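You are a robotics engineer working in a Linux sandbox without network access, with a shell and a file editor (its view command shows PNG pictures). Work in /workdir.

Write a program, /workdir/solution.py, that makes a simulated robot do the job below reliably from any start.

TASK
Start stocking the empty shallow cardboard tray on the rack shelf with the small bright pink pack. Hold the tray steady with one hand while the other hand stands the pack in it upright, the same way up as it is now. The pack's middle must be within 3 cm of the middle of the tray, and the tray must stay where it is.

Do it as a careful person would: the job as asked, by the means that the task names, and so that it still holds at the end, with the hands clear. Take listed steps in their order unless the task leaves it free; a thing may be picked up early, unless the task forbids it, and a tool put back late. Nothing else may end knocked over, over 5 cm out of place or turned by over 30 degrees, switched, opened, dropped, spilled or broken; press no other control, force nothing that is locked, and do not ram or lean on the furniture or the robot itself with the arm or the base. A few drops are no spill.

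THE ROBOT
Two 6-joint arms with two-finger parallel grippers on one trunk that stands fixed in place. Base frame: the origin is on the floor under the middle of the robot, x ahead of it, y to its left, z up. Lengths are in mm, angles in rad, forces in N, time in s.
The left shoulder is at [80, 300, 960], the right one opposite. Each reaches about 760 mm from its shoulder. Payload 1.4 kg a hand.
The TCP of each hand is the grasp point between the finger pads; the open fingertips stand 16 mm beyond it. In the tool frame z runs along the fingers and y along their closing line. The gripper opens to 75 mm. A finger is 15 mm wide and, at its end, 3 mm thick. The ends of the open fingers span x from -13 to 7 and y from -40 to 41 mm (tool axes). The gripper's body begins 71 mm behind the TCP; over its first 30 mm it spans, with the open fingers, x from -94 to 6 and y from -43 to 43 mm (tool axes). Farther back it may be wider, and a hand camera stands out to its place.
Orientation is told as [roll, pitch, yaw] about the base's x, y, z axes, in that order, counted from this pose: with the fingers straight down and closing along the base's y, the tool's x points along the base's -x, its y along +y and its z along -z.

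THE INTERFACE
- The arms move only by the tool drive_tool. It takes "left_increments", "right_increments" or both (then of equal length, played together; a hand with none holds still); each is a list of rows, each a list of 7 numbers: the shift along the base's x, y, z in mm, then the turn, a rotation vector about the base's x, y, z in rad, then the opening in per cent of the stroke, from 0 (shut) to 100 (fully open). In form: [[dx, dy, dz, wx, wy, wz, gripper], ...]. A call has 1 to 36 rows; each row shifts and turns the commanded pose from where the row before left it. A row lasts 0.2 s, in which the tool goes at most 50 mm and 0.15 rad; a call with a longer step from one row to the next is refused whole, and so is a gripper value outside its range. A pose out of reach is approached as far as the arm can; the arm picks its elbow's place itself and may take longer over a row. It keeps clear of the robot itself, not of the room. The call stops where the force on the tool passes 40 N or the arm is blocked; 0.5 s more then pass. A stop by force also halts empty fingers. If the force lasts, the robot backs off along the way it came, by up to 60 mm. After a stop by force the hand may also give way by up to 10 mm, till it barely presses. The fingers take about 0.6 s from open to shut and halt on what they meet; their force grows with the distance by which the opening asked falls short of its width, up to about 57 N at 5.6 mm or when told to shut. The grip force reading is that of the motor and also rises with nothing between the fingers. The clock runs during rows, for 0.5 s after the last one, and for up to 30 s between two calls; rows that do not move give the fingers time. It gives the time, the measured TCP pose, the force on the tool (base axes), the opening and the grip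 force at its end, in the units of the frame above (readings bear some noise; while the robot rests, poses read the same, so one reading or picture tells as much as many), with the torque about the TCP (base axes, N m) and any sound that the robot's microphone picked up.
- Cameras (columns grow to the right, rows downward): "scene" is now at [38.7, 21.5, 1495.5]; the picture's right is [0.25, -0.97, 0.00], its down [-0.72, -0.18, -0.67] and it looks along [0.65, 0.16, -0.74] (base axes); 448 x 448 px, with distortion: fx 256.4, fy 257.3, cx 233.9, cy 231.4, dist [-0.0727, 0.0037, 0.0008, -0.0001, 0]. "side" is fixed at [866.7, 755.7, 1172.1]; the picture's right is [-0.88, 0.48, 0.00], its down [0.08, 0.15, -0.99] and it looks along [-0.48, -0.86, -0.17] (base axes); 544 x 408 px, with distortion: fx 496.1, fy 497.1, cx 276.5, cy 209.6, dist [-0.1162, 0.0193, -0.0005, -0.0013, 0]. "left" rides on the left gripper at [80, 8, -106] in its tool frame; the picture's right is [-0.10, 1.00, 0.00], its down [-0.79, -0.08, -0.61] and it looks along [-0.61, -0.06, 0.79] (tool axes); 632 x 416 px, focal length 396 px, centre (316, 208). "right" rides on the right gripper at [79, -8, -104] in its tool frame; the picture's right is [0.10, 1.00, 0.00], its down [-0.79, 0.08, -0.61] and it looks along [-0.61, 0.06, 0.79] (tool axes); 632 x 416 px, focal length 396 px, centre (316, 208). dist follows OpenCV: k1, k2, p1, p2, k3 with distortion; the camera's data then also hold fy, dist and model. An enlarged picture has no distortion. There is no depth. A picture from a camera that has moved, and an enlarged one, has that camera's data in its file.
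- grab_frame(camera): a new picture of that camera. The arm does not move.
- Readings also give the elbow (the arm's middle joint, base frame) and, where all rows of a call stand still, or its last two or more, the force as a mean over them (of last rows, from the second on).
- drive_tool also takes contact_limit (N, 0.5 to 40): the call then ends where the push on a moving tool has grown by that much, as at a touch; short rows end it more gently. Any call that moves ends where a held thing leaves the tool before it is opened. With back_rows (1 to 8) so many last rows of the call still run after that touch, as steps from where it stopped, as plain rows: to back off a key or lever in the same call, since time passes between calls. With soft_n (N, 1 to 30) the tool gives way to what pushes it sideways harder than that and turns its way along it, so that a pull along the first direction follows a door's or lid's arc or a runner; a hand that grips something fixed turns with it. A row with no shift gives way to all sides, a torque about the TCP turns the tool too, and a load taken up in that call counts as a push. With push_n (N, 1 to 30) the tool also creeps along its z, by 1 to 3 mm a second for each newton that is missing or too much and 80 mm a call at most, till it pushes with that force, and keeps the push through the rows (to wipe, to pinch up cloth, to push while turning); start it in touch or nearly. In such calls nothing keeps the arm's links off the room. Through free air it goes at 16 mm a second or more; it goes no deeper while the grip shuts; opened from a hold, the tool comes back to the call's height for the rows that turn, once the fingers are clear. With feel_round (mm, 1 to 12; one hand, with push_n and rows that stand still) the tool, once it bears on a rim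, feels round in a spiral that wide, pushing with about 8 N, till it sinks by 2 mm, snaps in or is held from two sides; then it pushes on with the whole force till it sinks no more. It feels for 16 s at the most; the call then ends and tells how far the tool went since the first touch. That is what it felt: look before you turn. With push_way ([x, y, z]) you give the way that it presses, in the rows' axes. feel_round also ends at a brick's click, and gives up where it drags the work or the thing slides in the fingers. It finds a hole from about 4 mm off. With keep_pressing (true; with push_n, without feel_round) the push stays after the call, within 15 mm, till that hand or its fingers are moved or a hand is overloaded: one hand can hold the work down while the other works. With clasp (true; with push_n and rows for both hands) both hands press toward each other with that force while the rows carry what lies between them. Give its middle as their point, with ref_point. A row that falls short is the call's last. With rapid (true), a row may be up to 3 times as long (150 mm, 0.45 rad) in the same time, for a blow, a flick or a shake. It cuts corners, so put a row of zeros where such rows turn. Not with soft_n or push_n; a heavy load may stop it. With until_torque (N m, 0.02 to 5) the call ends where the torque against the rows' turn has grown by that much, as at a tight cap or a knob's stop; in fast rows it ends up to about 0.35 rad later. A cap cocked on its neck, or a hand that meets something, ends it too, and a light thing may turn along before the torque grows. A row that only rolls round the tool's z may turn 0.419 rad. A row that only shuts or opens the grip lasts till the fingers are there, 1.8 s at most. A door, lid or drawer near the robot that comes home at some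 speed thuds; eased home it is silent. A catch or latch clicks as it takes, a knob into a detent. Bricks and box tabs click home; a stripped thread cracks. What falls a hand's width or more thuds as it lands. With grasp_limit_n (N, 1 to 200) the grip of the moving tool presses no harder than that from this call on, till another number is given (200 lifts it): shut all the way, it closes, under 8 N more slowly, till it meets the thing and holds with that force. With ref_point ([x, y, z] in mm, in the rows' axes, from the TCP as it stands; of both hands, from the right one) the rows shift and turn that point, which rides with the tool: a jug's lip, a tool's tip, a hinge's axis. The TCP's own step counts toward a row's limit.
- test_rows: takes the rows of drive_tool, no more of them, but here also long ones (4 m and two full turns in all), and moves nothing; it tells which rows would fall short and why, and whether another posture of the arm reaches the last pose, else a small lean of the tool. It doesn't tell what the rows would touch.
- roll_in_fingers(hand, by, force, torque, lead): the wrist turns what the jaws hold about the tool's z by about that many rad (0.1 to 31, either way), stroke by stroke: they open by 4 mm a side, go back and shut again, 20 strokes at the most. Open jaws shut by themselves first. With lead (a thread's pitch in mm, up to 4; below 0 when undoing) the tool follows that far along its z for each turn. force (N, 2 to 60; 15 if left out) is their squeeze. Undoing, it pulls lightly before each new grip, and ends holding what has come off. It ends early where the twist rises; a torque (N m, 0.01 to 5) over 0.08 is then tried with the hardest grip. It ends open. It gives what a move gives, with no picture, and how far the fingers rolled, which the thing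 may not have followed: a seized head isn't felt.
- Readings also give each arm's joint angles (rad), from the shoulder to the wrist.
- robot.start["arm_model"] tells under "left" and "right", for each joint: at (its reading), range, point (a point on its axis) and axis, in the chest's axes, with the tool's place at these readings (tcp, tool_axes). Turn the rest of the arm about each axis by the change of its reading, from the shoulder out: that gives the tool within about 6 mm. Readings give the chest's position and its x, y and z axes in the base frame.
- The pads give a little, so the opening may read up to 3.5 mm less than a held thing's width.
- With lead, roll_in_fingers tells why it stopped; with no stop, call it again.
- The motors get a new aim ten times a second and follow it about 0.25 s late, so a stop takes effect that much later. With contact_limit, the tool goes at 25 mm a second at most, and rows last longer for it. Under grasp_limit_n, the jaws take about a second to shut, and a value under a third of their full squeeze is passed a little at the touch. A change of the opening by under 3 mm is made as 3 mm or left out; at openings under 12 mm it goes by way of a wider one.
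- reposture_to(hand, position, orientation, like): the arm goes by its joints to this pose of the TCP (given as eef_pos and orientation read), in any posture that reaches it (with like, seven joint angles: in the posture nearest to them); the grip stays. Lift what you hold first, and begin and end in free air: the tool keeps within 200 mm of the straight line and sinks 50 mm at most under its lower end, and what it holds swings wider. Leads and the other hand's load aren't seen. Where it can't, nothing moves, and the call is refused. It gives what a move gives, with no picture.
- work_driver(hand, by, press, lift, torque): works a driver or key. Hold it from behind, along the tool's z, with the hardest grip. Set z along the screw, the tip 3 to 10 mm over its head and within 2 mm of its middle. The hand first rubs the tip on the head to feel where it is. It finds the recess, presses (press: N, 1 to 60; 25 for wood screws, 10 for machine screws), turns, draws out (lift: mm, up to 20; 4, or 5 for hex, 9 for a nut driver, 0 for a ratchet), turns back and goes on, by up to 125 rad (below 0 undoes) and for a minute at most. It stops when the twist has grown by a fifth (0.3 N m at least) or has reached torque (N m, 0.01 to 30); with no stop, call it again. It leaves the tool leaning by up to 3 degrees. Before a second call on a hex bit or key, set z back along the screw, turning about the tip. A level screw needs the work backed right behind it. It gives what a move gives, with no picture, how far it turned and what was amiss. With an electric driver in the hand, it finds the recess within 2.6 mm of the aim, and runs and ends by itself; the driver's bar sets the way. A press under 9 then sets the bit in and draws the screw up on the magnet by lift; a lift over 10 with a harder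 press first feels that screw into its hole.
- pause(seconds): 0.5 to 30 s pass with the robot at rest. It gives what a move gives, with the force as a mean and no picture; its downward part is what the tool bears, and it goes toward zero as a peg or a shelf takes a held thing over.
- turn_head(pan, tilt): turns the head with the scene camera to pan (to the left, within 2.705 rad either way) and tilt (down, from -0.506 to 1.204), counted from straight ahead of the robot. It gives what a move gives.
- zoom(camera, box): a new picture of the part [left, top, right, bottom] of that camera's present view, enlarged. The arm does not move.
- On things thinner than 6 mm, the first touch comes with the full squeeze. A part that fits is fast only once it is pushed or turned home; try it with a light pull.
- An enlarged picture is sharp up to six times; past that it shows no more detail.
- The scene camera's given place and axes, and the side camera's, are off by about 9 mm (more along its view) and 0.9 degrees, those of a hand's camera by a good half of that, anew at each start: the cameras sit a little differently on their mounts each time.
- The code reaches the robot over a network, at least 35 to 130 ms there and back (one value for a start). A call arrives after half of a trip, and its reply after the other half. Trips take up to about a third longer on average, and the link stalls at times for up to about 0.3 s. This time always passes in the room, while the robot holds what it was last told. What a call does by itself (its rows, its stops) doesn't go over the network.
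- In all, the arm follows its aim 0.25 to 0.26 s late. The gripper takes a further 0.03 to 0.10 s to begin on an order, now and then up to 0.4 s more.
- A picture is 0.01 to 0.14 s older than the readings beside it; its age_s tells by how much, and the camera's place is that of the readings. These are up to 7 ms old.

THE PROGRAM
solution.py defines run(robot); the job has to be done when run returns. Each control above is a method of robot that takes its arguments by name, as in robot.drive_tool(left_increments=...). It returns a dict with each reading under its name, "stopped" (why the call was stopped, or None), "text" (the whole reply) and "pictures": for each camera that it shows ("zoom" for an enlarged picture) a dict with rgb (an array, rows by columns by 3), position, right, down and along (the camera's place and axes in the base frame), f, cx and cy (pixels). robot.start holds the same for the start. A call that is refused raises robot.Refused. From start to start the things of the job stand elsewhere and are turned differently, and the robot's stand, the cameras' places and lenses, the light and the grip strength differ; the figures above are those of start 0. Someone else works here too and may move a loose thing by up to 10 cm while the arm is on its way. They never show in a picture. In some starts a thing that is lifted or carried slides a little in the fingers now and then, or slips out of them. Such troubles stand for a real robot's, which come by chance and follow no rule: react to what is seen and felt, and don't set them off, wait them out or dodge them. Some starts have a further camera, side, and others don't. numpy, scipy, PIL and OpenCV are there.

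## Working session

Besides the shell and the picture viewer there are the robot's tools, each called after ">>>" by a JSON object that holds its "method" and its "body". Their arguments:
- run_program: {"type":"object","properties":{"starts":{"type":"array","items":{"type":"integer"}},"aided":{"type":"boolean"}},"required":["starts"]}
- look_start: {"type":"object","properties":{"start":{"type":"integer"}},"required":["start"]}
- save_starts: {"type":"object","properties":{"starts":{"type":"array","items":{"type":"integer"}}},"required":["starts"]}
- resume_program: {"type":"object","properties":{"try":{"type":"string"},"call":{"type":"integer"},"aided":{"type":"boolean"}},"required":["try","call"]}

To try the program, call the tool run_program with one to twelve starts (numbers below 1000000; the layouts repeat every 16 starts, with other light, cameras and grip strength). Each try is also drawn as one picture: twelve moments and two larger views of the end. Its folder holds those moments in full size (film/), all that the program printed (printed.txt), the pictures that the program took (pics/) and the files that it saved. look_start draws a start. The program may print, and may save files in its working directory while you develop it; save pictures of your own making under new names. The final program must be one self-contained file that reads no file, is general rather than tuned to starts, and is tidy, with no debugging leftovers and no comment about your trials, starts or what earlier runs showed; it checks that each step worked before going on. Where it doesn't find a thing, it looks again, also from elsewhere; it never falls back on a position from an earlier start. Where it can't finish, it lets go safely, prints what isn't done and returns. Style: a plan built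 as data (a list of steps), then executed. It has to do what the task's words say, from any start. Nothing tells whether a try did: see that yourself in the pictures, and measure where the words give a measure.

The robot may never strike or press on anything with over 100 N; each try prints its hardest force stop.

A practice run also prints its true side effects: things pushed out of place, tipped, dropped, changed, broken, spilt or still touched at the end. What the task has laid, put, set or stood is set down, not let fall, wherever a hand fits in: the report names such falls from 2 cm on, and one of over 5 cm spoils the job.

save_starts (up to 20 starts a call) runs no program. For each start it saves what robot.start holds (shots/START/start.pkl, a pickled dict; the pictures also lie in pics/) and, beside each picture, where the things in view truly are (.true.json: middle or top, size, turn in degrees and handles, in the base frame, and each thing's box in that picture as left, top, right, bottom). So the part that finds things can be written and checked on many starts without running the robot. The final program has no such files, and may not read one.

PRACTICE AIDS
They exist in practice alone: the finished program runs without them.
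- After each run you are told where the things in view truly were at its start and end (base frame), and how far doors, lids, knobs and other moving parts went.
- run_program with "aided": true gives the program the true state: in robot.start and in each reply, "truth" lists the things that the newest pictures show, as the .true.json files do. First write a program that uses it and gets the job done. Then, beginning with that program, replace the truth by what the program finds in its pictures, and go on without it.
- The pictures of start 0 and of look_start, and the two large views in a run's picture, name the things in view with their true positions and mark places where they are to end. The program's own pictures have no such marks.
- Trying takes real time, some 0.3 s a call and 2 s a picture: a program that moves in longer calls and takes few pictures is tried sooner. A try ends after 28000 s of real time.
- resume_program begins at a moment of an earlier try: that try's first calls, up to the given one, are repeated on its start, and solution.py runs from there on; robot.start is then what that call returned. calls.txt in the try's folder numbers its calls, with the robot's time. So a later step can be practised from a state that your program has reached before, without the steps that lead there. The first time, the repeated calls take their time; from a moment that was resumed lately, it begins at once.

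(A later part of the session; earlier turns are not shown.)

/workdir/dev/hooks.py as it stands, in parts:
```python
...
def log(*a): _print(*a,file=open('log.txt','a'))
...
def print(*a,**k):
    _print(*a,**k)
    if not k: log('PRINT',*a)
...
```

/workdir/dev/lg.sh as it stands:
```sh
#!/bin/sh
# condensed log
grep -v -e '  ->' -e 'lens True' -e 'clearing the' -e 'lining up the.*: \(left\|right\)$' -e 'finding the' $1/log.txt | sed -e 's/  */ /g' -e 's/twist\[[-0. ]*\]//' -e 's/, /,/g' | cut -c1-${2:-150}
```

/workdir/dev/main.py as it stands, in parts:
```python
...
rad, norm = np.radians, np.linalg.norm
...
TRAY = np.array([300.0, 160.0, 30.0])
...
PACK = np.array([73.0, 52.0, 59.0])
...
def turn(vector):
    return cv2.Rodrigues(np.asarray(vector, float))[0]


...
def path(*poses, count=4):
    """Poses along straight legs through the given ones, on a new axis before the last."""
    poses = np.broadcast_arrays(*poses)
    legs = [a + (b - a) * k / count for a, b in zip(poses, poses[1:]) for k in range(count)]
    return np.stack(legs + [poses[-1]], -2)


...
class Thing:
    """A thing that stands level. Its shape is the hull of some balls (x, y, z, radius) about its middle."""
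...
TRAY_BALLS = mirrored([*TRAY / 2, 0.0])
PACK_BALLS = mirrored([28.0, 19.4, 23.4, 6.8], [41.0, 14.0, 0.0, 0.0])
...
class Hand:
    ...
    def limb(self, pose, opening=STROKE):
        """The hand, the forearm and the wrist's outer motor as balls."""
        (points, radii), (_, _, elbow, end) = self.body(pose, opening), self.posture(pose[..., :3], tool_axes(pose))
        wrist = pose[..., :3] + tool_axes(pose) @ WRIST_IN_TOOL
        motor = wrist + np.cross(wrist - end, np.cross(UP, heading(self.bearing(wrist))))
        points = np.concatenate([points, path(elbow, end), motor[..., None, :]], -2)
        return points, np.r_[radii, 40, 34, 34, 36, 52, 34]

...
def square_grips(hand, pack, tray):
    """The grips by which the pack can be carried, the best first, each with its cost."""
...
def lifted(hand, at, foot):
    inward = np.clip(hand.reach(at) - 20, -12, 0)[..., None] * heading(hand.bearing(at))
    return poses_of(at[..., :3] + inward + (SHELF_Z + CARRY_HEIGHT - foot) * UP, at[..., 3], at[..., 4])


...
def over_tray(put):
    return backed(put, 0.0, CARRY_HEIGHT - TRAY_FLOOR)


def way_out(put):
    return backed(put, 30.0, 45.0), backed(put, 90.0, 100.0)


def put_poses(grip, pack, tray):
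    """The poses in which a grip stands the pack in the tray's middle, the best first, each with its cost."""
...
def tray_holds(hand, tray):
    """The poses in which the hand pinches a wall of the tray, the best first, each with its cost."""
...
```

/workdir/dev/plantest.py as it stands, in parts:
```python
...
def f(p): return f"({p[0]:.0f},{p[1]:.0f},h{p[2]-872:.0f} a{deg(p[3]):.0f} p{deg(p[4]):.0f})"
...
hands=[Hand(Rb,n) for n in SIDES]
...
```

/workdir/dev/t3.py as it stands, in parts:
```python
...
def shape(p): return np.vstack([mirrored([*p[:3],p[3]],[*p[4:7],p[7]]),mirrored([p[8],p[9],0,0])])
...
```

>>> {"method": "run_program", "body": {"starts": [1001,2018,3011,4004,5013,6006,7015,8008,9017,10010,11019,12012], "aided": true}}

```text
start 1001: the program ran to its end; ended at 155 s after 102 calls; force stops 0; side effects: none; picture: runs/026_start1001/film.png
truly, at the start (base frame, mm): cardboard tray middle [443.0, 21.0, 887.0], turned 92.0 degrees; liner pack middle [667.0, 51.0, 902.0], turned -103.0 degrees; delivery tray top [443.0, 21.0, 876.0], turned 92.0 degrees; black flask flip lid middle [444.0, -404.0, 532.0], turned to 0.5 degrees (shut 0.0, open 125.0); black flask lock ring middle [413.0, -379.0, 511.0], turned to 0.0 degrees (shut 0.0, open 120.0); black flask button middle [414.0, -380.0, 504.0], slid to -0.0 (shut 0.0, open 3.0); black flask head middle [443.0, -403.0, 504.0], turned -128.0 degrees; green flask flip lid middle [442.0, -508.0, 527.0], turned to 0.6 degrees (shut 0.0, open 125.0); green flask lock ring middle [412.0, -491.0, 507.0], turned to 0.0 degrees (shut 0.0, open 120.0); green flask button middle [413.0, -491.0, 500.0], slid to -0.0 (shut 0.0, open 3.0)
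truly, at the end (base frame, mm): cardboard tray middle [443.0, 21.0, 887.0], turned 92.0 degrees; liner pack middle [442.0, 27.0, 907.0]; delivery tray top [443.0, 21.0, 876.0], turned 92.0 degrees
truly, parts that move: black flask flip lid turns from 0 (shut) to 125 (open) degrees: 0.5 at the start, 0.5 to 0.5 on the way, 0.5 at the end; black flask lock ring turns from 0 (shut) to 120 (open) degrees: 0 at the start, 0 to 0 on the way, 0 at the end; black flask button slides from 0 (shut) to 3 (open) mm: -0 at the start, -0 to -0 on the way, -0 at the end; green flask flip lid turns from 0 (shut) to 125 (open) degrees: 0.6 at the start, 0.6 to 0.6 on the way, 0.6 at the end; green flask lock ring turns from 0 (shut) to 120 (open) degrees: 0 at the start, 0 to 0 on the way, 0 at the end; green flask button slides from 0 (shut) to 3 (open) mm: -0 at the start, -0 to -0 on the way, -0 at the end; soap pump slides from 0 (shut) to 13 (open) mm: -0 at the start, -0 to -0 on the way, -0 at the end
Done: the pack stands in the middle of the tray.

start 2018: the program ran to its end; ended at 134 s after 94 calls; force stops 0; side effects: none; picture: runs/026_start2018/film.png
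truly, at the start (base frame, mm): cardboard tray middle [432.0, 230.0, 887.0], turned -100.0 degrees; liner pack middle [596.0, 172.0, 902.0], turned -175.0 degrees; delivery tray top [432.0, 230.0, 876.0], turned -100.0 degrees
truly, at the end (base frame, mm): cardboard tray middle [432.0, 230.0, 887.0], turned -100.0 degrees; liner pack middle [430.0, 235.0, 907.0]; delivery tray top [432.0, 230.0, 876.0], turned -100.0 degrees
truly, parts that move: soap pump slides from 0 (shut) to 13 (open) mm: -0 at the start, -0 to -0 on the way, -0 at the end
Done: the pack stands in the middle of the tray.

start 3011: the program ran to its end; ended at 83 s after 52 calls; force stops 0; side effects: none; picture: runs/026_start3011/film.png
truly, at the start (base frame, mm): cardboard tray middle [443.0, 13.0, 887.0], turned 73.0 degrees; liner pack middle [630.0, -51.0, 902.0], turned 144.0 degrees; delivery tray top [443.0, 13.0, 876.0], turned 73.0 degrees; black flask flip lid middle [444.0, -404.0, 532.0], turned to 0.5 degrees (shut 0.0, open 125.0); black flask lock ring middle [413.0, -379.0, 511.0], turned to 0.0 degrees (shut 0.0, open 120.0); black flask button middle [414.0, -380.0, 504.0], slid to -0.0 (shut 0.0, open 3.0); black flask head middle [443.0, -403.0, 504.0], turned -128.0 degrees; green flask flip lid middle [442.0, -508.0, 527.0], turned to 0.6 degrees (shut 0.0, open 125.0); green flask lock ring middle [412.0, -491.0, 507.0], turned to 0.0 degrees (shut 0.0, open 120.0); green flask button middle [413.0, -491.0, 500.0], slid to -0.0 (shut 0.0, open 3.0)
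truly, at the end (base frame, mm): cardboard tray middle [443.0, 12.0, 887.0], turned 73.0 degrees; liner pack middle [447.0, 21.0, 907.0]; delivery tray top [443.0, 12.0, 876.0], turned 73.0 degrees
truly, parts that move: black flask flip lid turns from 0 (shut) to 125 (open) degrees: 0.5 at the start, 0.5 to 0.5 on the way, 0.5 at the end; black flask lock ring turns from 0 (shut) to 120 (open) degrees: 0 at the start, 0 to 0 on the way, 0 at the end; black flask button slides from 0 (shut) to 3 (open) mm: -0 at the start, -0 to -0 on the way, -0 at the end; green flask flip lid turns from 0 (shut) to 125 (open) degrees: 0.6 at the start, 0.6 to 0.6 on the way, 0.6 at the end; green flask lock ring turns from 0 (shut) to 120 (open) degrees: 0 at the start, 0 to 0 on the way, 0 at the end; green flask button slides from 0 (shut) to 3 (open) mm: -0 at the start, -0 to -0 on the way, -0 at the end; soap pump slides from 0 (shut) to 13 (open) mm: -0 at the start, -0 to -0 on the way, -0 at the end
Done: the pack stands in the middle of the tray.

start 4004: the program ran to its end; ended at 140 s after 100 calls; force stops 0; side effects: none; picture: runs/026_start4004/film.png
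truly, at the start (base frame, mm): cardboard tray middle [441.0, 58.0, 887.0], turned -174.0 degrees; liner pack middle [669.0, 38.0, 902.0], turned -82.0 degrees; delivery tray top [441.0, 58.0, 876.0], turned -174.0 degrees
truly, at the end (base frame, mm): cardboard tray middle [440.0, 61.0, 887.0], turned -174.0 degrees; liner pack middle [439.0, 53.0, 907.0]; delivery tray top [440.0, 61.0, 876.0], turned -174.0 degrees
Done: the pack stands in the middle of the tray.

start 5013: the program ran to its end; ended at 145 s after 97 calls; force stops 0; side effects: none; picture: runs/026_start5013/film.png
truly, at the start (base frame, mm): cardboard tray middle [479.0, 18.0, 887.0], turned 156.0 degrees; liner pack middle [717.0, -39.0, 902.0], turned -9.0 degrees; delivery tray top [479.0, 18.0, 876.0], turned 156.0 degrees; black flask flip lid middle [444.0, -454.0, 532.0], turned to 0.5 degrees (shut 0.0, open 125.0); black flask lock ring middle [413.0, -429.0, 511.0], turned to 0.0 degrees (shut 0.0, open 120.0); black flask button middle [414.0, -430.0, 504.0], slid to -0.0 (shut 0.0, open 3.0); black flask head middle [443.0, -453.0, 504.0], turned -128.0 degrees
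truly, at the end (base frame, mm): cardboard tray middle [478.0, 17.0, 887.0], turned 156.0 degrees; liner pack middle [477.0, 18.0, 907.0]; delivery tray top [478.0, 17.0, 876.0], turned 156.0 degrees
truly, parts that move: black flask flip lid turns from 0 (shut) to 125 (open) degrees: 0.5 at the start, 0.5 to 0.5 on the way, 0.5 at the end; black flask lock ring turns from 0 (shut) to 120 (open) degrees: 0 at the start, 0 to 0 on the way, 0 at the end; black flask button slides from 0 (shut) to 3 (open) mm: -0 at the start, -0 to -0 on the way, -0 at the end
Done: the pack stands in the middle of the tray.

start 6006: the program ran to its end; ended at 141 s after 97 calls; force stops 0; side effects: none; picture: runs/026_start6006/film.png
truly, at the start (base frame, mm): cardboard tray middle [487.0, -61.0, 887.0], turned -90.0 degrees; liner pack middle [653.0, -79.0, 902.0], turned 82.0 degrees; delivery tray top [487.0, -61.0, 876.0], turned -90.0 degrees; black flask flip lid middle [444.0, -454.0, 532.0], turned to 0.5 degrees (shut 0.0, open 125.0); black flask lock ring middle [413.0, -429.0, 511.0], turned to 0.0 degrees (shut 0.0, open 120.0); black flask button middle [414.0, -430.0, 504.0], slid to -0.0 (shut 0.0, open 3.0); black flask head middle [443.0, -453.0, 504.0], turned -128.0 degrees
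truly, at the end (base frame, mm): cardboard tray middle [486.0, -58.0, 887.0], turned -90.0 degrees; liner pack middle [483.0, -65.0, 907.0]; delivery tray top [486.0, -58.0, 876.0], turned -90.0 degrees
truly, parts that move: black flask flip lid turns from 0 (shut) to 125 (open) degrees: 0.5 at the start, 0.5 to 0.5 on the way, 0.5 at the end; black flask lock ring turns from 0 (shut) to 120 (open) degrees: 0 at the start, 0 to 0 on the way, 0 at the end; black flask button slides from 0 (shut) to 3 (open) mm: -0 at the start, -0 to -0 on the way, -0 at the end; bench scale tare button slides from 0 (shut) to 2 (open) mm: -0 at the start, -0 to -0 on the way, -0 at the end; soap pump slides from 0 (shut) to 13 (open) mm: -0 at the start, -0 to -0 on the way, -0 at the end
Done: the pack stands in the middle of the tray.

start 7015: the program ran to its end; ended at 87 s after 57 calls; force stops 0; side effects: none; picture: runs/026_start7015/film.png
truly, at the start (base frame, mm): cardboard tray middle [454.0, 7.0, 887.0], turned -87.0 degrees; liner pack middle [593.0, 15.0, 902.0], turned -178.0 degrees; delivery tray top [454.0, 7.0, 876.0], turned -87.0 degrees; black flask flip lid middle [444.0, -404.0, 532.0], turned to 0.5 degrees (shut 0.0, open 125.0); black flask lock ring middle [413.0, -379.0, 511.0], turned to 0.0 degrees (shut 0.0, open 120.0); black flask button middle [414.0, -380.0, 504.0], slid to -0.0 (shut 0.0, open 3.0); black flask head middle [443.0, -403.0, 504.0], turned -128.0 degrees; green flask flip lid middle [442.0, -508.0, 527.0], turned to 0.6 degrees (shut 0.0, open 125.0); green flask lock ring middle [412.0, -491.0, 507.0], turned to 0.0 degrees (shut 0.0, open 120.0); green flask button middle [413.0, -491.0, 500.0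], slid to -0.0 (shut 0.0, open 3.0)
truly, at the end (base frame, mm): cardboard tray middle [453.0, 7.0, 887.0], turned -87.0 degrees; liner pack middle [447.0, 15.0, 907.0]; delivery tray top [453.0, 7.0, 876.0], turned -87.0 degrees
truly, parts that move: black flask flip lid turns from 0 (shut) to 125 (open) degrees: 0.5 at the start, 0.5 to 0.5 on the way, 0.5 at the end; black flask lock ring turns from 0 (shut) to 120 (open) degrees: 0 at the start, 0 to 0 on the way, 0 at the end; black flask button slides from 0 (shut) to 3 (open) mm: -0 at the start, -0 to -0 on the way, -0 at the end; green flask flip lid turns from 0 (shut) to 125 (open) degrees: 0.6 at the start, 0.6 to 0.6 on the way, 0.6 at the end; green flask lock ring turns from 0 (shut) to 120 (open) degrees: 0 at the start, 0 to 0 on the way, 0 at the end; green flask button slides from 0 (shut) to 3 (open) mm: -0 at the start, -0 to -0 on the way, -0 at the end; soap pump slides from 0 (shut) to 13 (open) mm: -0 at the start, -0 to -0 on the way, -0 at the end
Done: the pack stands in the middle of the tray.

start 8008: the program ran to its end; ended at 155 s after 106 calls; force stops 0; side effects: none; picture: runs/026_start8008/film.png
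truly, at the start (base frame, mm): cardboard tray middle [473.0, 201.0, 887.0], turned -96.0 degrees; liner pack middle [670.0, 105.0, 902.0], turned 22.0 degrees; delivery tray top [473.0, 201.0, 876.0], turned -96.0 degrees; black flask flip lid middle [444.0, -354.0, 532.0], turned to 0.5 degrees (shut 0.0, open 125.0); black flask lock ring middle [413.0, -329.0, 511.0], turned to 0.0 degrees (shut 0.0, open 120.0); black flask button middle [414.0, -330.0, 504.0], slid to -0.0 (shut 0.0, open 3.0); black flask head middle [443.0, -353.0, 504.0], turned -128.0 degrees; green flask flip lid middle [442.0, -458.0, 527.0], turned to 0.6 degrees (shut 0.0, open 125.0); green flask lock ring middle [412.0, -441.0, 507.0], turned to 0.0 degrees (shut 0.0, open 120.0); green flask button middle [413.0, -441.0, 500.0], slid to -0.0 (shut 0.0, open 3.0); green flask head middle [442.0, -458.0, 500.0], turned -120.0 degrees
truly, at the end (base frame, mm): cardboard tray middle [474.0, 200.0, 887.0], turned -97.0 degrees; liner pack middle [466.0, 202.0, 907.0]; delivery tray top [474.0, 200.0, 876.0], turned -97.0 degrees
truly, parts that move: black flask flip lid turns from 0 (shut) to 125 (open) degrees: 0.5 at the start, 0.5 to 0.5 on the way, 0.5 at the end; black flask lock ring turns from 0 (shut) to 120 (open) degrees: 0 at the start, 0 to 0 on the way, 0 at the end; black flask button slides from 0 (shut) to 3 (open) mm: -0 at the start, -0 to -0 on the way, -0 at the end; green flask flip lid turns from 0 (shut) to 125 (open) degrees: 0.6 at the start, 0.6 to 0.6 on the way, 0.6 at the end; green flask lock ring turns from 0 (shut) to 120 (open) degrees: 0 at the start, 0 to 0 on the way, 0 at the end; green flask button slides from 0 (shut) to 3 (open) mm: -0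 at the start, -0 to -0 on the way, -0 at the end; soap pump slides from 0 (shut) to 13 (open) mm: -0 at the start, -0 to -0 on the way, -0 at the end
Done: the pack stands in the middle of the tray.

start 9017: the program ran to its end; ended at 139 s after 94 calls; force stops 0; side effects: none; picture: runs/026_start9017/film.png
truly, at the start (base frame, mm): cardboard tray middle [443.0, 21.0, 887.0], turned 92.0 degrees; liner pack middle [667.0, 51.0, 902.0], turned -103.0 degrees; delivery tray top [443.0, 21.0, 876.0], turned 92.0 degrees; black flask flip lid middle [444.0, -404.0, 532.0], turned to 0.5 degrees (shut 0.0, open 125.0); black flask lock ring middle [413.0, -379.0, 511.0], turned to 0.0 degrees (shut 0.0, open 120.0); black flask button middle [414.0, -380.0, 504.0], slid to -0.0 (shut 0.0, open 3.0); black flask head middle [443.0, -403.0, 504.0], turned -128.0 degrees; green flask flip lid middle [442.0, -508.0, 527.0], turned to 0.6 degrees (shut 0.0, open 125.0); green flask lock ring middle [412.0, -491.0, 507.0], turned to 0.0 degrees (shut 0.0, open 120.0); green flask button middle [413.0, -491.0, 500.0], slid to -0.0 (shut 0.0, open 3.0)
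truly, at the end (base frame, mm): cardboard tray middle [443.0, 19.0, 887.0], turned 92.0 degrees; liner pack middle [442.0, 25.0, 907.0]; delivery tray top [443.0, 19.0, 876.0], turned 92.0 degrees
truly, parts that move: black flask flip lid turns from 0 (shut) to 125 (open) degrees: 0.5 at the start, 0.5 to 0.5 on the way, 0.5 at the end; black flask lock ring turns from 0 (shut) to 120 (open) degrees: 0 at the start, 0 to 0 on the way, 0 at the end; black flask button slides from 0 (shut) to 3 (open) mm: -0 at the start, -0 to -0 on the way, -0 at the end; green flask flip lid turns from 0 (shut) to 125 (open) degrees: 0.6 at the start, 0.6 to 0.6 on the way, 0.6 at the end; green flask lock ring turns from 0 (shut) to 120 (open) degrees: 0 at the start, 0 to 0 on the way, 0 at the end; green flask button slides from 0 (shut) to 3 (open) mm: -0 at the start, -0 to -0 on the way, -0 at the end; soap pump slides from 0 (shut) to 13 (open) mm: -0 at the start, -0 to -0 on the way, -0 at the end
Done: the pack stands in the middle of the tray.

start 10010: the program ran to its end; ended at 148 s after 96 calls; force stops 0; side effects: none; picture: runs/026_start10010/film.png
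truly, at the start (base frame, mm): cardboard tray middle [452.0, 12.0, 887.0], turned 106.0 degrees; liner pack middle [694.0, -60.0, 902.0], turned 145.0 degrees; delivery tray top [452.0, 12.0, 876.0], turned 106.0 degrees; black flask flip lid middle [444.0, -354.0, 532.0], turned to 0.5 degrees (shut 0.0, open 125.0); black flask lock ring middle [413.0, -329.0, 511.0], turned to 0.0 degrees (shut 0.0, open 120.0); black flask button middle [414.0, -330.0, 504.0], slid to -0.0 (shut 0.0, open 3.0); black flask head middle [443.0, -353.0, 504.0], turned -128.0 degrees; green flask flip lid middle [442.0, -458.0, 527.0], turned to 0.6 degrees (shut 0.0, open 125.0); green flask lock ring middle [412.0, -441.0, 507.0], turned to 0.0 degrees (shut 0.0, open 120.0); green flask button middle [413.0, -441.0, 500.0], slid to -0.0 (shut 0.0, open 3.0); green flask head middle [442.0, -458.0, 500.0], turned -120.0 degrees
truly, at the end (base frame, mm): cardboard tray middle [452.0, 11.0, 887.0], turned 106.0 degrees; liner pack middle [449.0, 17.0, 907.0]; delivery tray top [452.0, 11.0, 876.0], turned 106.0 degrees
truly, parts that move: black flask flip lid turns from 0 (shut) to 125 (open) degrees: 0.5 at the start, 0.5 to 0.5 on the way, 0.5 at the end; black flask lock ring turns from 0 (shut) to 120 (open) degrees: 0 at the start, 0 to 0 on the way, 0 at the end; black flask button slides from 0 (shut) to 3 (open) mm: -0 at the start, -0 to -0 on the way, -0 at the end; green flask flip lid turns from 0 (shut) to 125 (open) degrees: 0.6 at the start, 0.6 to 0.6 on the way, 0.6 at the end; green flask lock ring turns from 0 (shut) to 120 (open) degrees: 0 at the start, 0 to 0 on the way, 0 at the end; green flask button slides from 0 (shut) to 3 (open) mm: -0 at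 the start, -0 to -0 on the way, -0 at the end; bench scale tare button slides from 0 (shut) to 2 (open) mm: -0 at the start, -0 to -0 on the way, -0 at the end; soap pump slides from 0 (shut) to 13 (open) mm: -0 at the start, -0 to -0 on the way, -0 at the end
Done: the pack stands in the middle of the tray.

start 11019: the program ran to its end; ended at 317 s after 191 calls; force stops 0; side effects: floor liner tipped; floor liner on the floor; floor liner was dropped, not set down; picture: runs/026_start11019/film.png
truly, at the start (base frame, mm): cardboard tray middle [530.0, 66.0, 887.0], turned -6.0 degrees; liner pack middle [489.0, -144.0, 902.0], turned 123.0 degrees; delivery tray top [530.0, 66.0, 876.0], turned -6.0 degrees; black flask flip lid middle [444.0, -404.0, 532.0], turned to 0.5 degrees (shut 0.0, open 125.0); black flask lock ring middle [413.0, -379.0, 511.0], turned to 0.0 degrees (shut 0.0, open 120.0); black flask button middle [414.0, -380.0, 504.0], slid to -0.0 (shut 0.0, open 3.0); black flask head middle [443.0, -403.0, 504.0], turned -128.0 degrees; green flask flip lid middle [442.0, -508.0, 527.0], turned to 0.6 degrees (shut 0.0, open 125.0); green flask lock ring middle [412.0, -491.0, 507.0], turned to 0.0 degrees (shut 0.0, open 120.0); green flask button middle [413.0, -491.0, 500.0], slid to -0.0 (shut 0.0, open 3.0)
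truly, at the end (base frame, mm): cardboard tray middle [530.0, 66.0, 887.0], turned -6.0 degrees; liner pack middle [261.0, -178.0, 39.0]; delivery tray top [530.0, 66.0, 876.0], turned -6.0 degrees
truly, parts that move: black flask flip lid turns from 0 (shut) to 125 (open) degrees: 0.5 at the start, 0.5 to 0.5 on the way, 0.5 at the end; black flask lock ring turns from 0 (shut) to 120 (open) degrees: 0 at the start, 0 to 0 on the way, 0 at the end; black flask button slides from 0 (shut) to 3 (open) mm: -0 at the start, -0 to -0 on the way, -0 at the end; green flask flip lid turns from 0 (shut) to 125 (open) degrees: 0.6 at the start, 0.6 to 0.6 on the way, 0.6 at the end; green flask lock ring turns from 0 (shut) to 120 (open) degrees: 0 at the start, 0 to 0 on the way, 0 at the end; green flask button slides from 0 (shut) to 3 (open) mm: -0 at the start, -0 to -0 on the way, -0 at the end; soap pump slides from 0 (shut) to 13 (open) mm: -0 at the start, -0 to -0 on the way, -0 at the end
Trouble in finding the tray and the pack: the pink pack was not found.
Not done: the pack does not stand in the middle of the tray.

start 12012: the program ran to its end; ended at 146 s after 99 calls; force stops 0; side effects: none; picture: runs/026_start12012/film.png
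truly, at the start (base frame, mm): cardboard tray middle [485.0, 31.0, 887.0], turned 102.0 degrees; liner pack middle [754.0, -93.0, 902.0], turned -134.0 degrees; delivery tray top [485.0, 31.0, 876.0], turned 102.0 degrees; black flask flip lid middle [494.0, -404.0, 532.0], turned to 0.5 degrees (shut 0.0, open 125.0); black flask lock ring middle [463.0, -379.0, 511.0], turned to 0.0 degrees (shut 0.0, open 120.0); black flask button middle [464.0, -380.0, 504.0], slid to -0.0 (shut 0.0, open 3.0); black flask head middle [493.0, -403.0, 504.0], turned -128.0 degrees
truly, at the end (base frame, mm): cardboard tray middle [485.0, 32.0, 887.0], turned 102.0 degrees; liner pack middle [480.0, 31.0, 907.0]; delivery tray top [485.0, 32.0, 876.0], turned 102.0 degrees
truly, parts that move: black flask flip lid turns from 0 (shut) to 125 (open) degrees: 0.5 at the start, 0.5 to 0.5 on the way, 0.5 at the end; black flask lock ring turns from 0 (shut) to 120 (open) degrees: 0 at the start, 0 to 0 on the way, 0 at the end; black flask button slides from 0 (shut) to 3 (open) mm: -0 at the start, -0 to -0 on the way, -0 at the end; soap pump slides from 0 (shut) to 13 (open) mm: -0 at the start, -0 to -0 on the way, -0 at the end
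Done: the pack stands in the middle of the tray.
```

```bash
cd /workdir; dev/lg.sh runs/026_start11019 150 | grep -v -e 'settle err' -e 'match tray' | sed 's/C\[.*\]-*[0-9.]* L/L/' | head -70; grep -n '^#[0-9]* \(pinch\|draw\|taking\|hold\|setting\|standing\)\|survey\|sound' runs/026_start11019/log.txt | cut -c1-150 | tail -32
```

```text
 survey tray [541,72,887 y-5] pack [501,-140,902 y-57] L[489,-144,902]123.0
#12 pinching the pack: right at(492,-127,h40 az-40 p34) o43
 #14 match pack met0.96 shift[-5.1 7.8 7.9]  y-57 L[489,-144,902]123.0
 #17 match pack met0.95 shift[-1.6 3.9 -3.4]  y-57 L[489,-144,902]123.0
 #23 match pack met0.85 shift[-4.9 3.7 2.4]  y-57 L[489,-144,902]123.0
 #25 grip right (np.float64(43.41007689107382),) 43.7 F 3.0 (493,-126,h42 az-40 p34) L[496,-139,903]
 #26 match pack met0.96 shift[-2.4 -4.2 -1.4]  y-49 L[496,-139,903]
#26 drawing the pack nearer: (485,-130,h47 az-40 p34) (466,-138,h47 az-30 p34)
 c27 [485.0,-135.5,910.8] 43.7 4.2 L[488,-144,902]
 c28 [481.5,-139.1,912.1] 43.7 3.5 L[484,-148,903]
 c29 [481.2,-139.3,913.6] 43.7 3.7 L[484,-148,905]
 #30 match pack met0.98 shift[-2.3 -4.7 -1.5]  y-48 L[484,-148,905]
 c31 [463.3,-146.0,914.8] 43.7 4.0 L[467,-154,905]
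 #32 match pack met0.99 shift[-2.2 -4.6 -0.8]  y-39 L[467,-154,905]
#32 setting the pack down: (466,-138,h40 az-30 p34)
 c33 [463.9,-146.1,911.1] 43.7 3.8 L[468,-154,902]
 c34 [464.4,-145.8,910.6] 43.7 4.3 L[468,-154,902]
 c35 [464.9,-146.1,909.9] 43.7 3.7 L[468,-154,902]
 c36 [464.5,-146.3,909.7] 74.9 0.1 L[468,-155,903]
 #36 grip right (75.0,) 74.9 F 0.1 (464,-142,h40 az-30 p34) L[468,-155,903]
 c37 [386.3,-101.7,998.0] 74.9 0.1 L[468,-155,903]
 survey tray [541,72,887 y-5] pack [480,-150,902 y-35] L[468,-155,903]
#47 pinching the pack: right at(471,-144,h40 az-35 p34) o38
 #49 match pack met0.98 shift[-1.8 4.9 7.3]  y-35 L[468,-155,903]
 #52 match pack met0.98 shift[-2.8 4.9 -2.1]  y-35 L[468,-155,903]
 #62 match pack met0.98 shift[ 0.5 0.7 -1.7]  y-35 L[468,-155,903]
 !! 67 stopped in row 2 (right hand): the held thing left the tool; the commanded pose is now the measured one
 #68 grip right (np.float64(37.91683792578374),) 37.2 F 5.2 (469,-144,h42 az-35 p34) L[468,-155,903]
 #69 match pack met0.98 shift[-2.9 2.5 2.6]  y-37 L[468,-155,903]
#69 drawing the pack nearer: (463,-147,h47 az-35 p34) (447,-153,h47 az-35 p34)
 c70 [455.8,-144.2,918.5] 37.2 4.6 L[461,-156,904]
 c71 [452.8,-144.0,922.6] 37.2 4.7 L[458,-156,908]
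 #72 match pack met0.98 shift[-2.8 2.7 3.1]  y-36 L[458,-156,908]
 c73 [436.3,-150.6,928.5] 37.2 4.7 L[442,-163,914]
 c74 [436.3,-149.9,927.4] 37.2 4.8 L[442,-162,914]
 c75 [435.6,-150.3,925.9] 37.2 4.9 L[441,-162,912]
 #76 match pack met0.98 shift[-3.1 2.8 3.5]  y-36 L[441,-162,912]
#76 setting the pack down: (447,-153,h40 az-35 p34)
 c77 [439.6,-148.0,918.6] 37.2 5.3 L[445,-160,905]
 c78 [439.2,-148.2,916.8] 37.2 4.8 L[445,-160,903]
 c79 [439.8,-148.3,917.0] 74.9 0.1 L[446,-160,903]
 #79 grip right (75.0,) 74.9 F 0.1 (446,-149,h43 az-36 p34) L[446,-160,903]
 c80 [363.5,-98.3,1008.7] 74.9 0.0 L[446,-160,903]
 survey tray [541,72,887 y-5] pack [457,-156,902 y-34] L[446,-160,903]
#90 pinching the pack: right at(448,-150,h40 az-35 p34) o38
 #92 match pack met0.98 shift[-4.5 6.4 8.3]  y-34 L[446,-160,903]
 #95 match pack met0.98 shift[-2. 4.1 -2.6]  y-34 L[446,-160,903]
 #101 match pack met0.97 shift[ 0.4 1.5 -2.1]  y-34 L[446,-160,903]
 #102 grip right (np.float64(38.154688941535554),) 38.8 F 4.6 (450,-148,h40 az-35 p34) L[448,-157,902]
 #103 match pack met0.98 shift[-5.9 -0.7 3.5]  y-35 L[448,-157,902]
#103 drawing the pack nearer: (441,-153,h47 az-35 p34) (424,-159,h47 az-35 p34)
 c104 [431.3,-155.1,916.9] 38.8 4.7 L[434,-164,906]
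 c105 [428.6,-154.6,923.2] 38.8 4.9 L[432,-165,912]
 #106 match pack met0.98 shift[-6. -0.6 4. ]  y-34 L[432,-165,912]
 c107 [413.0,-158.2,926.5] 38.8 4.2 L[416,-169,915]
 #108 match pack met0.98 shift[-5.8 -0.6 4. ]  y-33 L[416,-169,915]
#108 setting the pack down: (424,-159,h40 az-35 p34)
 c109 [412.5,-159.1,916.2] 38.8 4.9 L[416,-170,905]
 c110 [412.4,-159.3,915.2] 74.5 0.1 L[416,-170,903]
 #110 grip right (75.0,) 74.5 F 0.1 (417,-159,h42 az-35 p34) L[416,-170,903]
 c111 [342.9,-108.8,1017.0] 74.5 0.0 L[416,-170,903]
 survey tray [541,72,887 y-5] pack [427,-167,902 y-34] L[416,-170,903]
#121 pinching the pack: right at(417,-161,h40 az-35 p34) o38
 #123 match pack met0.98 shift[-2.8 4.2 8.7]  y-34 L[416,-170,903]
 #126 match pack met0.98 shift[-2.6 4.7 -2.7]  y-34 L[416,-170,903]
 #129 match pack met0.98 shift[ 0.2 1.4 -2.2]  y-34 L[416,-170,903]
 !! 130 stopped in row 4 (right hand): the held thing left the tool; the commanded pose is now the measured one
 #131 grip right (np.float64(38.304991890855206),) 38.4 F 5.4 (417,-160,h39 az-35 p34) L[416,-170,902]
 #132 match pack met0.98 shift[-4.2 2. 4.3]  y-35 L[416,-170,902]
#132 drawing the pack nearer: (410,-163,h47 az-35 p34) (394,-169,h47 az-35 p34)
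4:      survey tray [541,72,887 y-5] pack [501,-140,902 y-57] C[530, 66, 887]-6.0 L[489, -144, 902]123.0
15:#12 pinching the pack: right at(492,-127,h40 az-40 p34) o43
28:#26 drawing the pack nearer: (485,-130,h47 az-40 p34) (466,-138,h47 az-30 p34)
37:#32 setting the pack down: (466,-138,h40 az-30 p34)
48:      survey tray [541,72,887 y-5] pack [480,-150,902 y-35] C[530, 66, 887]-6.0 L[468, -155, 903]
59:#47 pinching the pack: right at(471,-144,h40 az-35 p34) o38
73:#69 drawing the pack nearer: (463,-147,h47 az-35 p34) (447,-153,h47 az-35 p34)
83:#76 setting the pack down: (447,-153,h40 az-35 p34)
93:      survey tray [541,72,887 y-5] pack [457,-156,902 y-34] C[530, 66, 887]-6.0 L[446, -160, 903]
104:#90 pinching the pack: right at(448,-150,h40 az-35 p34) o38
117:#103 drawing the pack nearer: (441,-153,h47 az-35 p34) (424,-159,h47 az-35 p34)
125:#108 setting the pack down: (424,-159,h40 az-35 p34)
134:      survey tray [541,72,887 y-5] pack [427,-167,902 y-34] C[530, 66, 887]-6.0 L[416, -170, 903]
145:#121 pinching the pack: right at(417,-161,h40 az-35 p34) o38
159:#132 drawing the pack nearer: (410,-163,h47 az-35 p34) (394,-169,h47 az-35 p34)
167:#137 setting the pack down: (394,-169,h40 az-35 p34)
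176:      survey tray [541,72,887 y-5] pack [400,-175,902 y-35] C[530, 66, 887]-6.0 L[389, -179, 903]
187:#150 pinching the pack: right at(391,-169,h40 az-35 p34) o38
201:#166 drawing the pack nearer: (384,-172,h47 az-35 p34) (367,-178,h47 az-35 p34)
208:#170 setting the pack down: (367,-178,h40 az-35 p34)
```

View /workdir/runs/026_start11019/film.png

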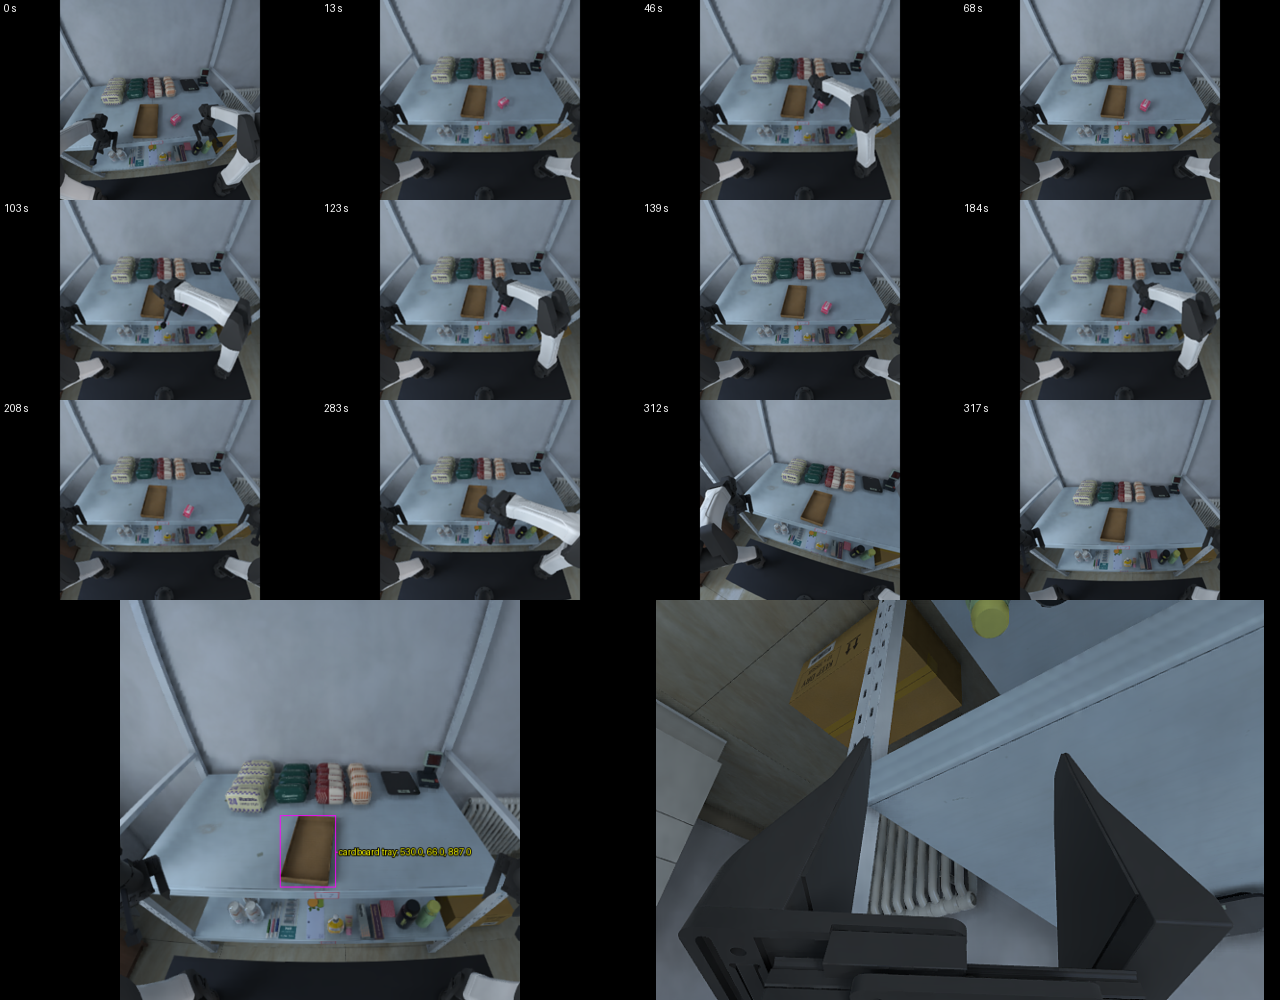

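```bash
cd /workdir/dev; grep -e '->' ../runs/026_start11019/log.txt | head -2; cat > t14.py <<'E'
from plantest import *
import main
pack,tray=Thing(PACK,PACK_BALLS,501,-140,rad(-57)),Thing(TRAY,TRAY_BALLS,541,72,rad(-5))
L,R=hands
for l in open('../runs/026_start11019/log.txt').read().split('->')[1:3]:
    import re; m=re.search(r'(\w+) \[(.*?)\] \[(.*?)\]',l); h=hands[m[1]=='right']; h.shift=np.array(m[2].split(),float); h.twist=turn(rad(np.array(m[3].split(),float)))
holds=tray_holds(L,tray); print(len(holds),[(round(c,1),f(g.at)) for c,g in holds[::8]])
G={}
for c,g in square_grips(R,pack,tray): G.setdefault(g.at[4],(c,g))
def apart(hold,g,way):
    (a,ra),(b,rb)=L.limb(hold.at,3),R.limb(way); b=np.concatenate([b,b+L.shift-R.shift]); d=cdist(a,b.reshape(-1,3)).reshape(len(a),*b.shape[:2])-rb-ra[:,None,None]
    return round(d.min()),[int(i) for i in np.unravel_index(d.argmin(),d.shape)]
for p,(c,g) in sorted(G.items())[::3]:
    for pc,put in put_poses(g,pack,tray):
        way=path(lifted(R,g.at,872),over_tray(put),put,*way_out(put),count=3)
        r=[(apart(h,g,way),round(hc,1),f(h.at)) for hc,h in holds]; print(round(c,1),round(pc,1),f(put),max(r))
E
python t14.py
```

```text
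        -> left [2.6 1.8 9.5] [-2.7 -3.   3. ]
        -> right [ 11.1 -11.5  -4.2] [-1.4  2.   2.4]
80 [(np.float64(0.0), '(548,150,h29 a-5 p23)'), (np.float64(0.3), '(548,150,h29 a-5 p33)'), (np.float64(0.5), '(428,161,h29 a-5 p18)'), (np.float64(0.7), '(415,4,h29 a-5 p18)'), (np.float64(0.8), '(588,147,h29 a-5 p28)'), (np.float64(0.9), '(395,102,h29 a-95 p23)'), (np.float64(1.0), '(454,1,h29 a-5 p38)'), (np.float64(1.1), '(389,35,h29 a-95 p28)'), (np.float64(1.2), '(396,118,h29 a-95 p28)'), (np.float64(1.4), '(395,102,h29 a-95 p13)')]
1.8 0.1 (538,71,h44 a38 p40) ((-14, [17, 3, 18]), np.float64(0.8), '(588,147,h29 a-5 p28)')
1.8 0.2 (539,70,h44 a48 p40) ((-5, [17, 3, 18]), np.float64(0.8), '(588,147,h29 a-5 p28)')
1.8 0.4 (538,71,h44 a28 p40) ((-18, [38, 22, 18]), np.float64(1.4), '(396,118,h29 a-95 p33)')
1.8 0.6 (539,70,h44 a58 p40) ((4, [37, 16, 18]), np.float64(0.8), '(588,147,h29 a-5 p28)')
1.8 1.2 (538,72,h44 a18 p40) ((-16, [19, 9, 5]), np.float64(1.1), '(428,161,h29 a-5 p38)')
2.0 0.0 (538,71,h44 a38 p46) ((-4, [17, 3, 18]), np.float64(0.8), '(588,147,h29 a-5 p28)')
2.0 0.0 (538,71,h44 a28 p46) ((-13, [17, 3, 18]), np.float64(0.8), '(588,147,h29 a-5 p28)')
2.0 0.0 (539,70,h44 a48 p46) ((4, [37, 16, 18]), np.float64(0.8), '(588,147,h29 a-5 p28)')
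2.0 0.2 (538,72,h44 a18 p46) ((-20, [19, 9, 5]), np.float64(1.1), '(428,161,h29 a-5 p38)')
2.0 0.2 (539,70,h44 a58 p46) ((9, [37, 16, 18]), np.float64(0.8), '(588,147,h29 a-5 p28)')
2.3 0.0 (539,70,h44 a48 p52) ((9, [37, 16, 18]), np.float64(0.8), '(588,147,h29 a-5 p28)')
2.3 0.2 (539,70,h44 a58 p52) ((15, [37, 16, 18]), np.float64(0.8), '(588,147,h29 a-5 p28)')
2.3 0.4 (538,71,h44 a38 p52) ((4, [37, 16, 18]), np.float64(0.8), '(588,147,h29 a-5 p28)')
2.3 0.4 (539,70,h44 a68 p52) ((22, [37, 16, 18]), np.float64(0.8), '(588,147,h29 a-5 p28)')
2.3 0.8 (540,69,h44 a78 p52) ((15, [19, 6, 19]), np.float64(0.8), '(588,147,h29 a-5 p28)')
```

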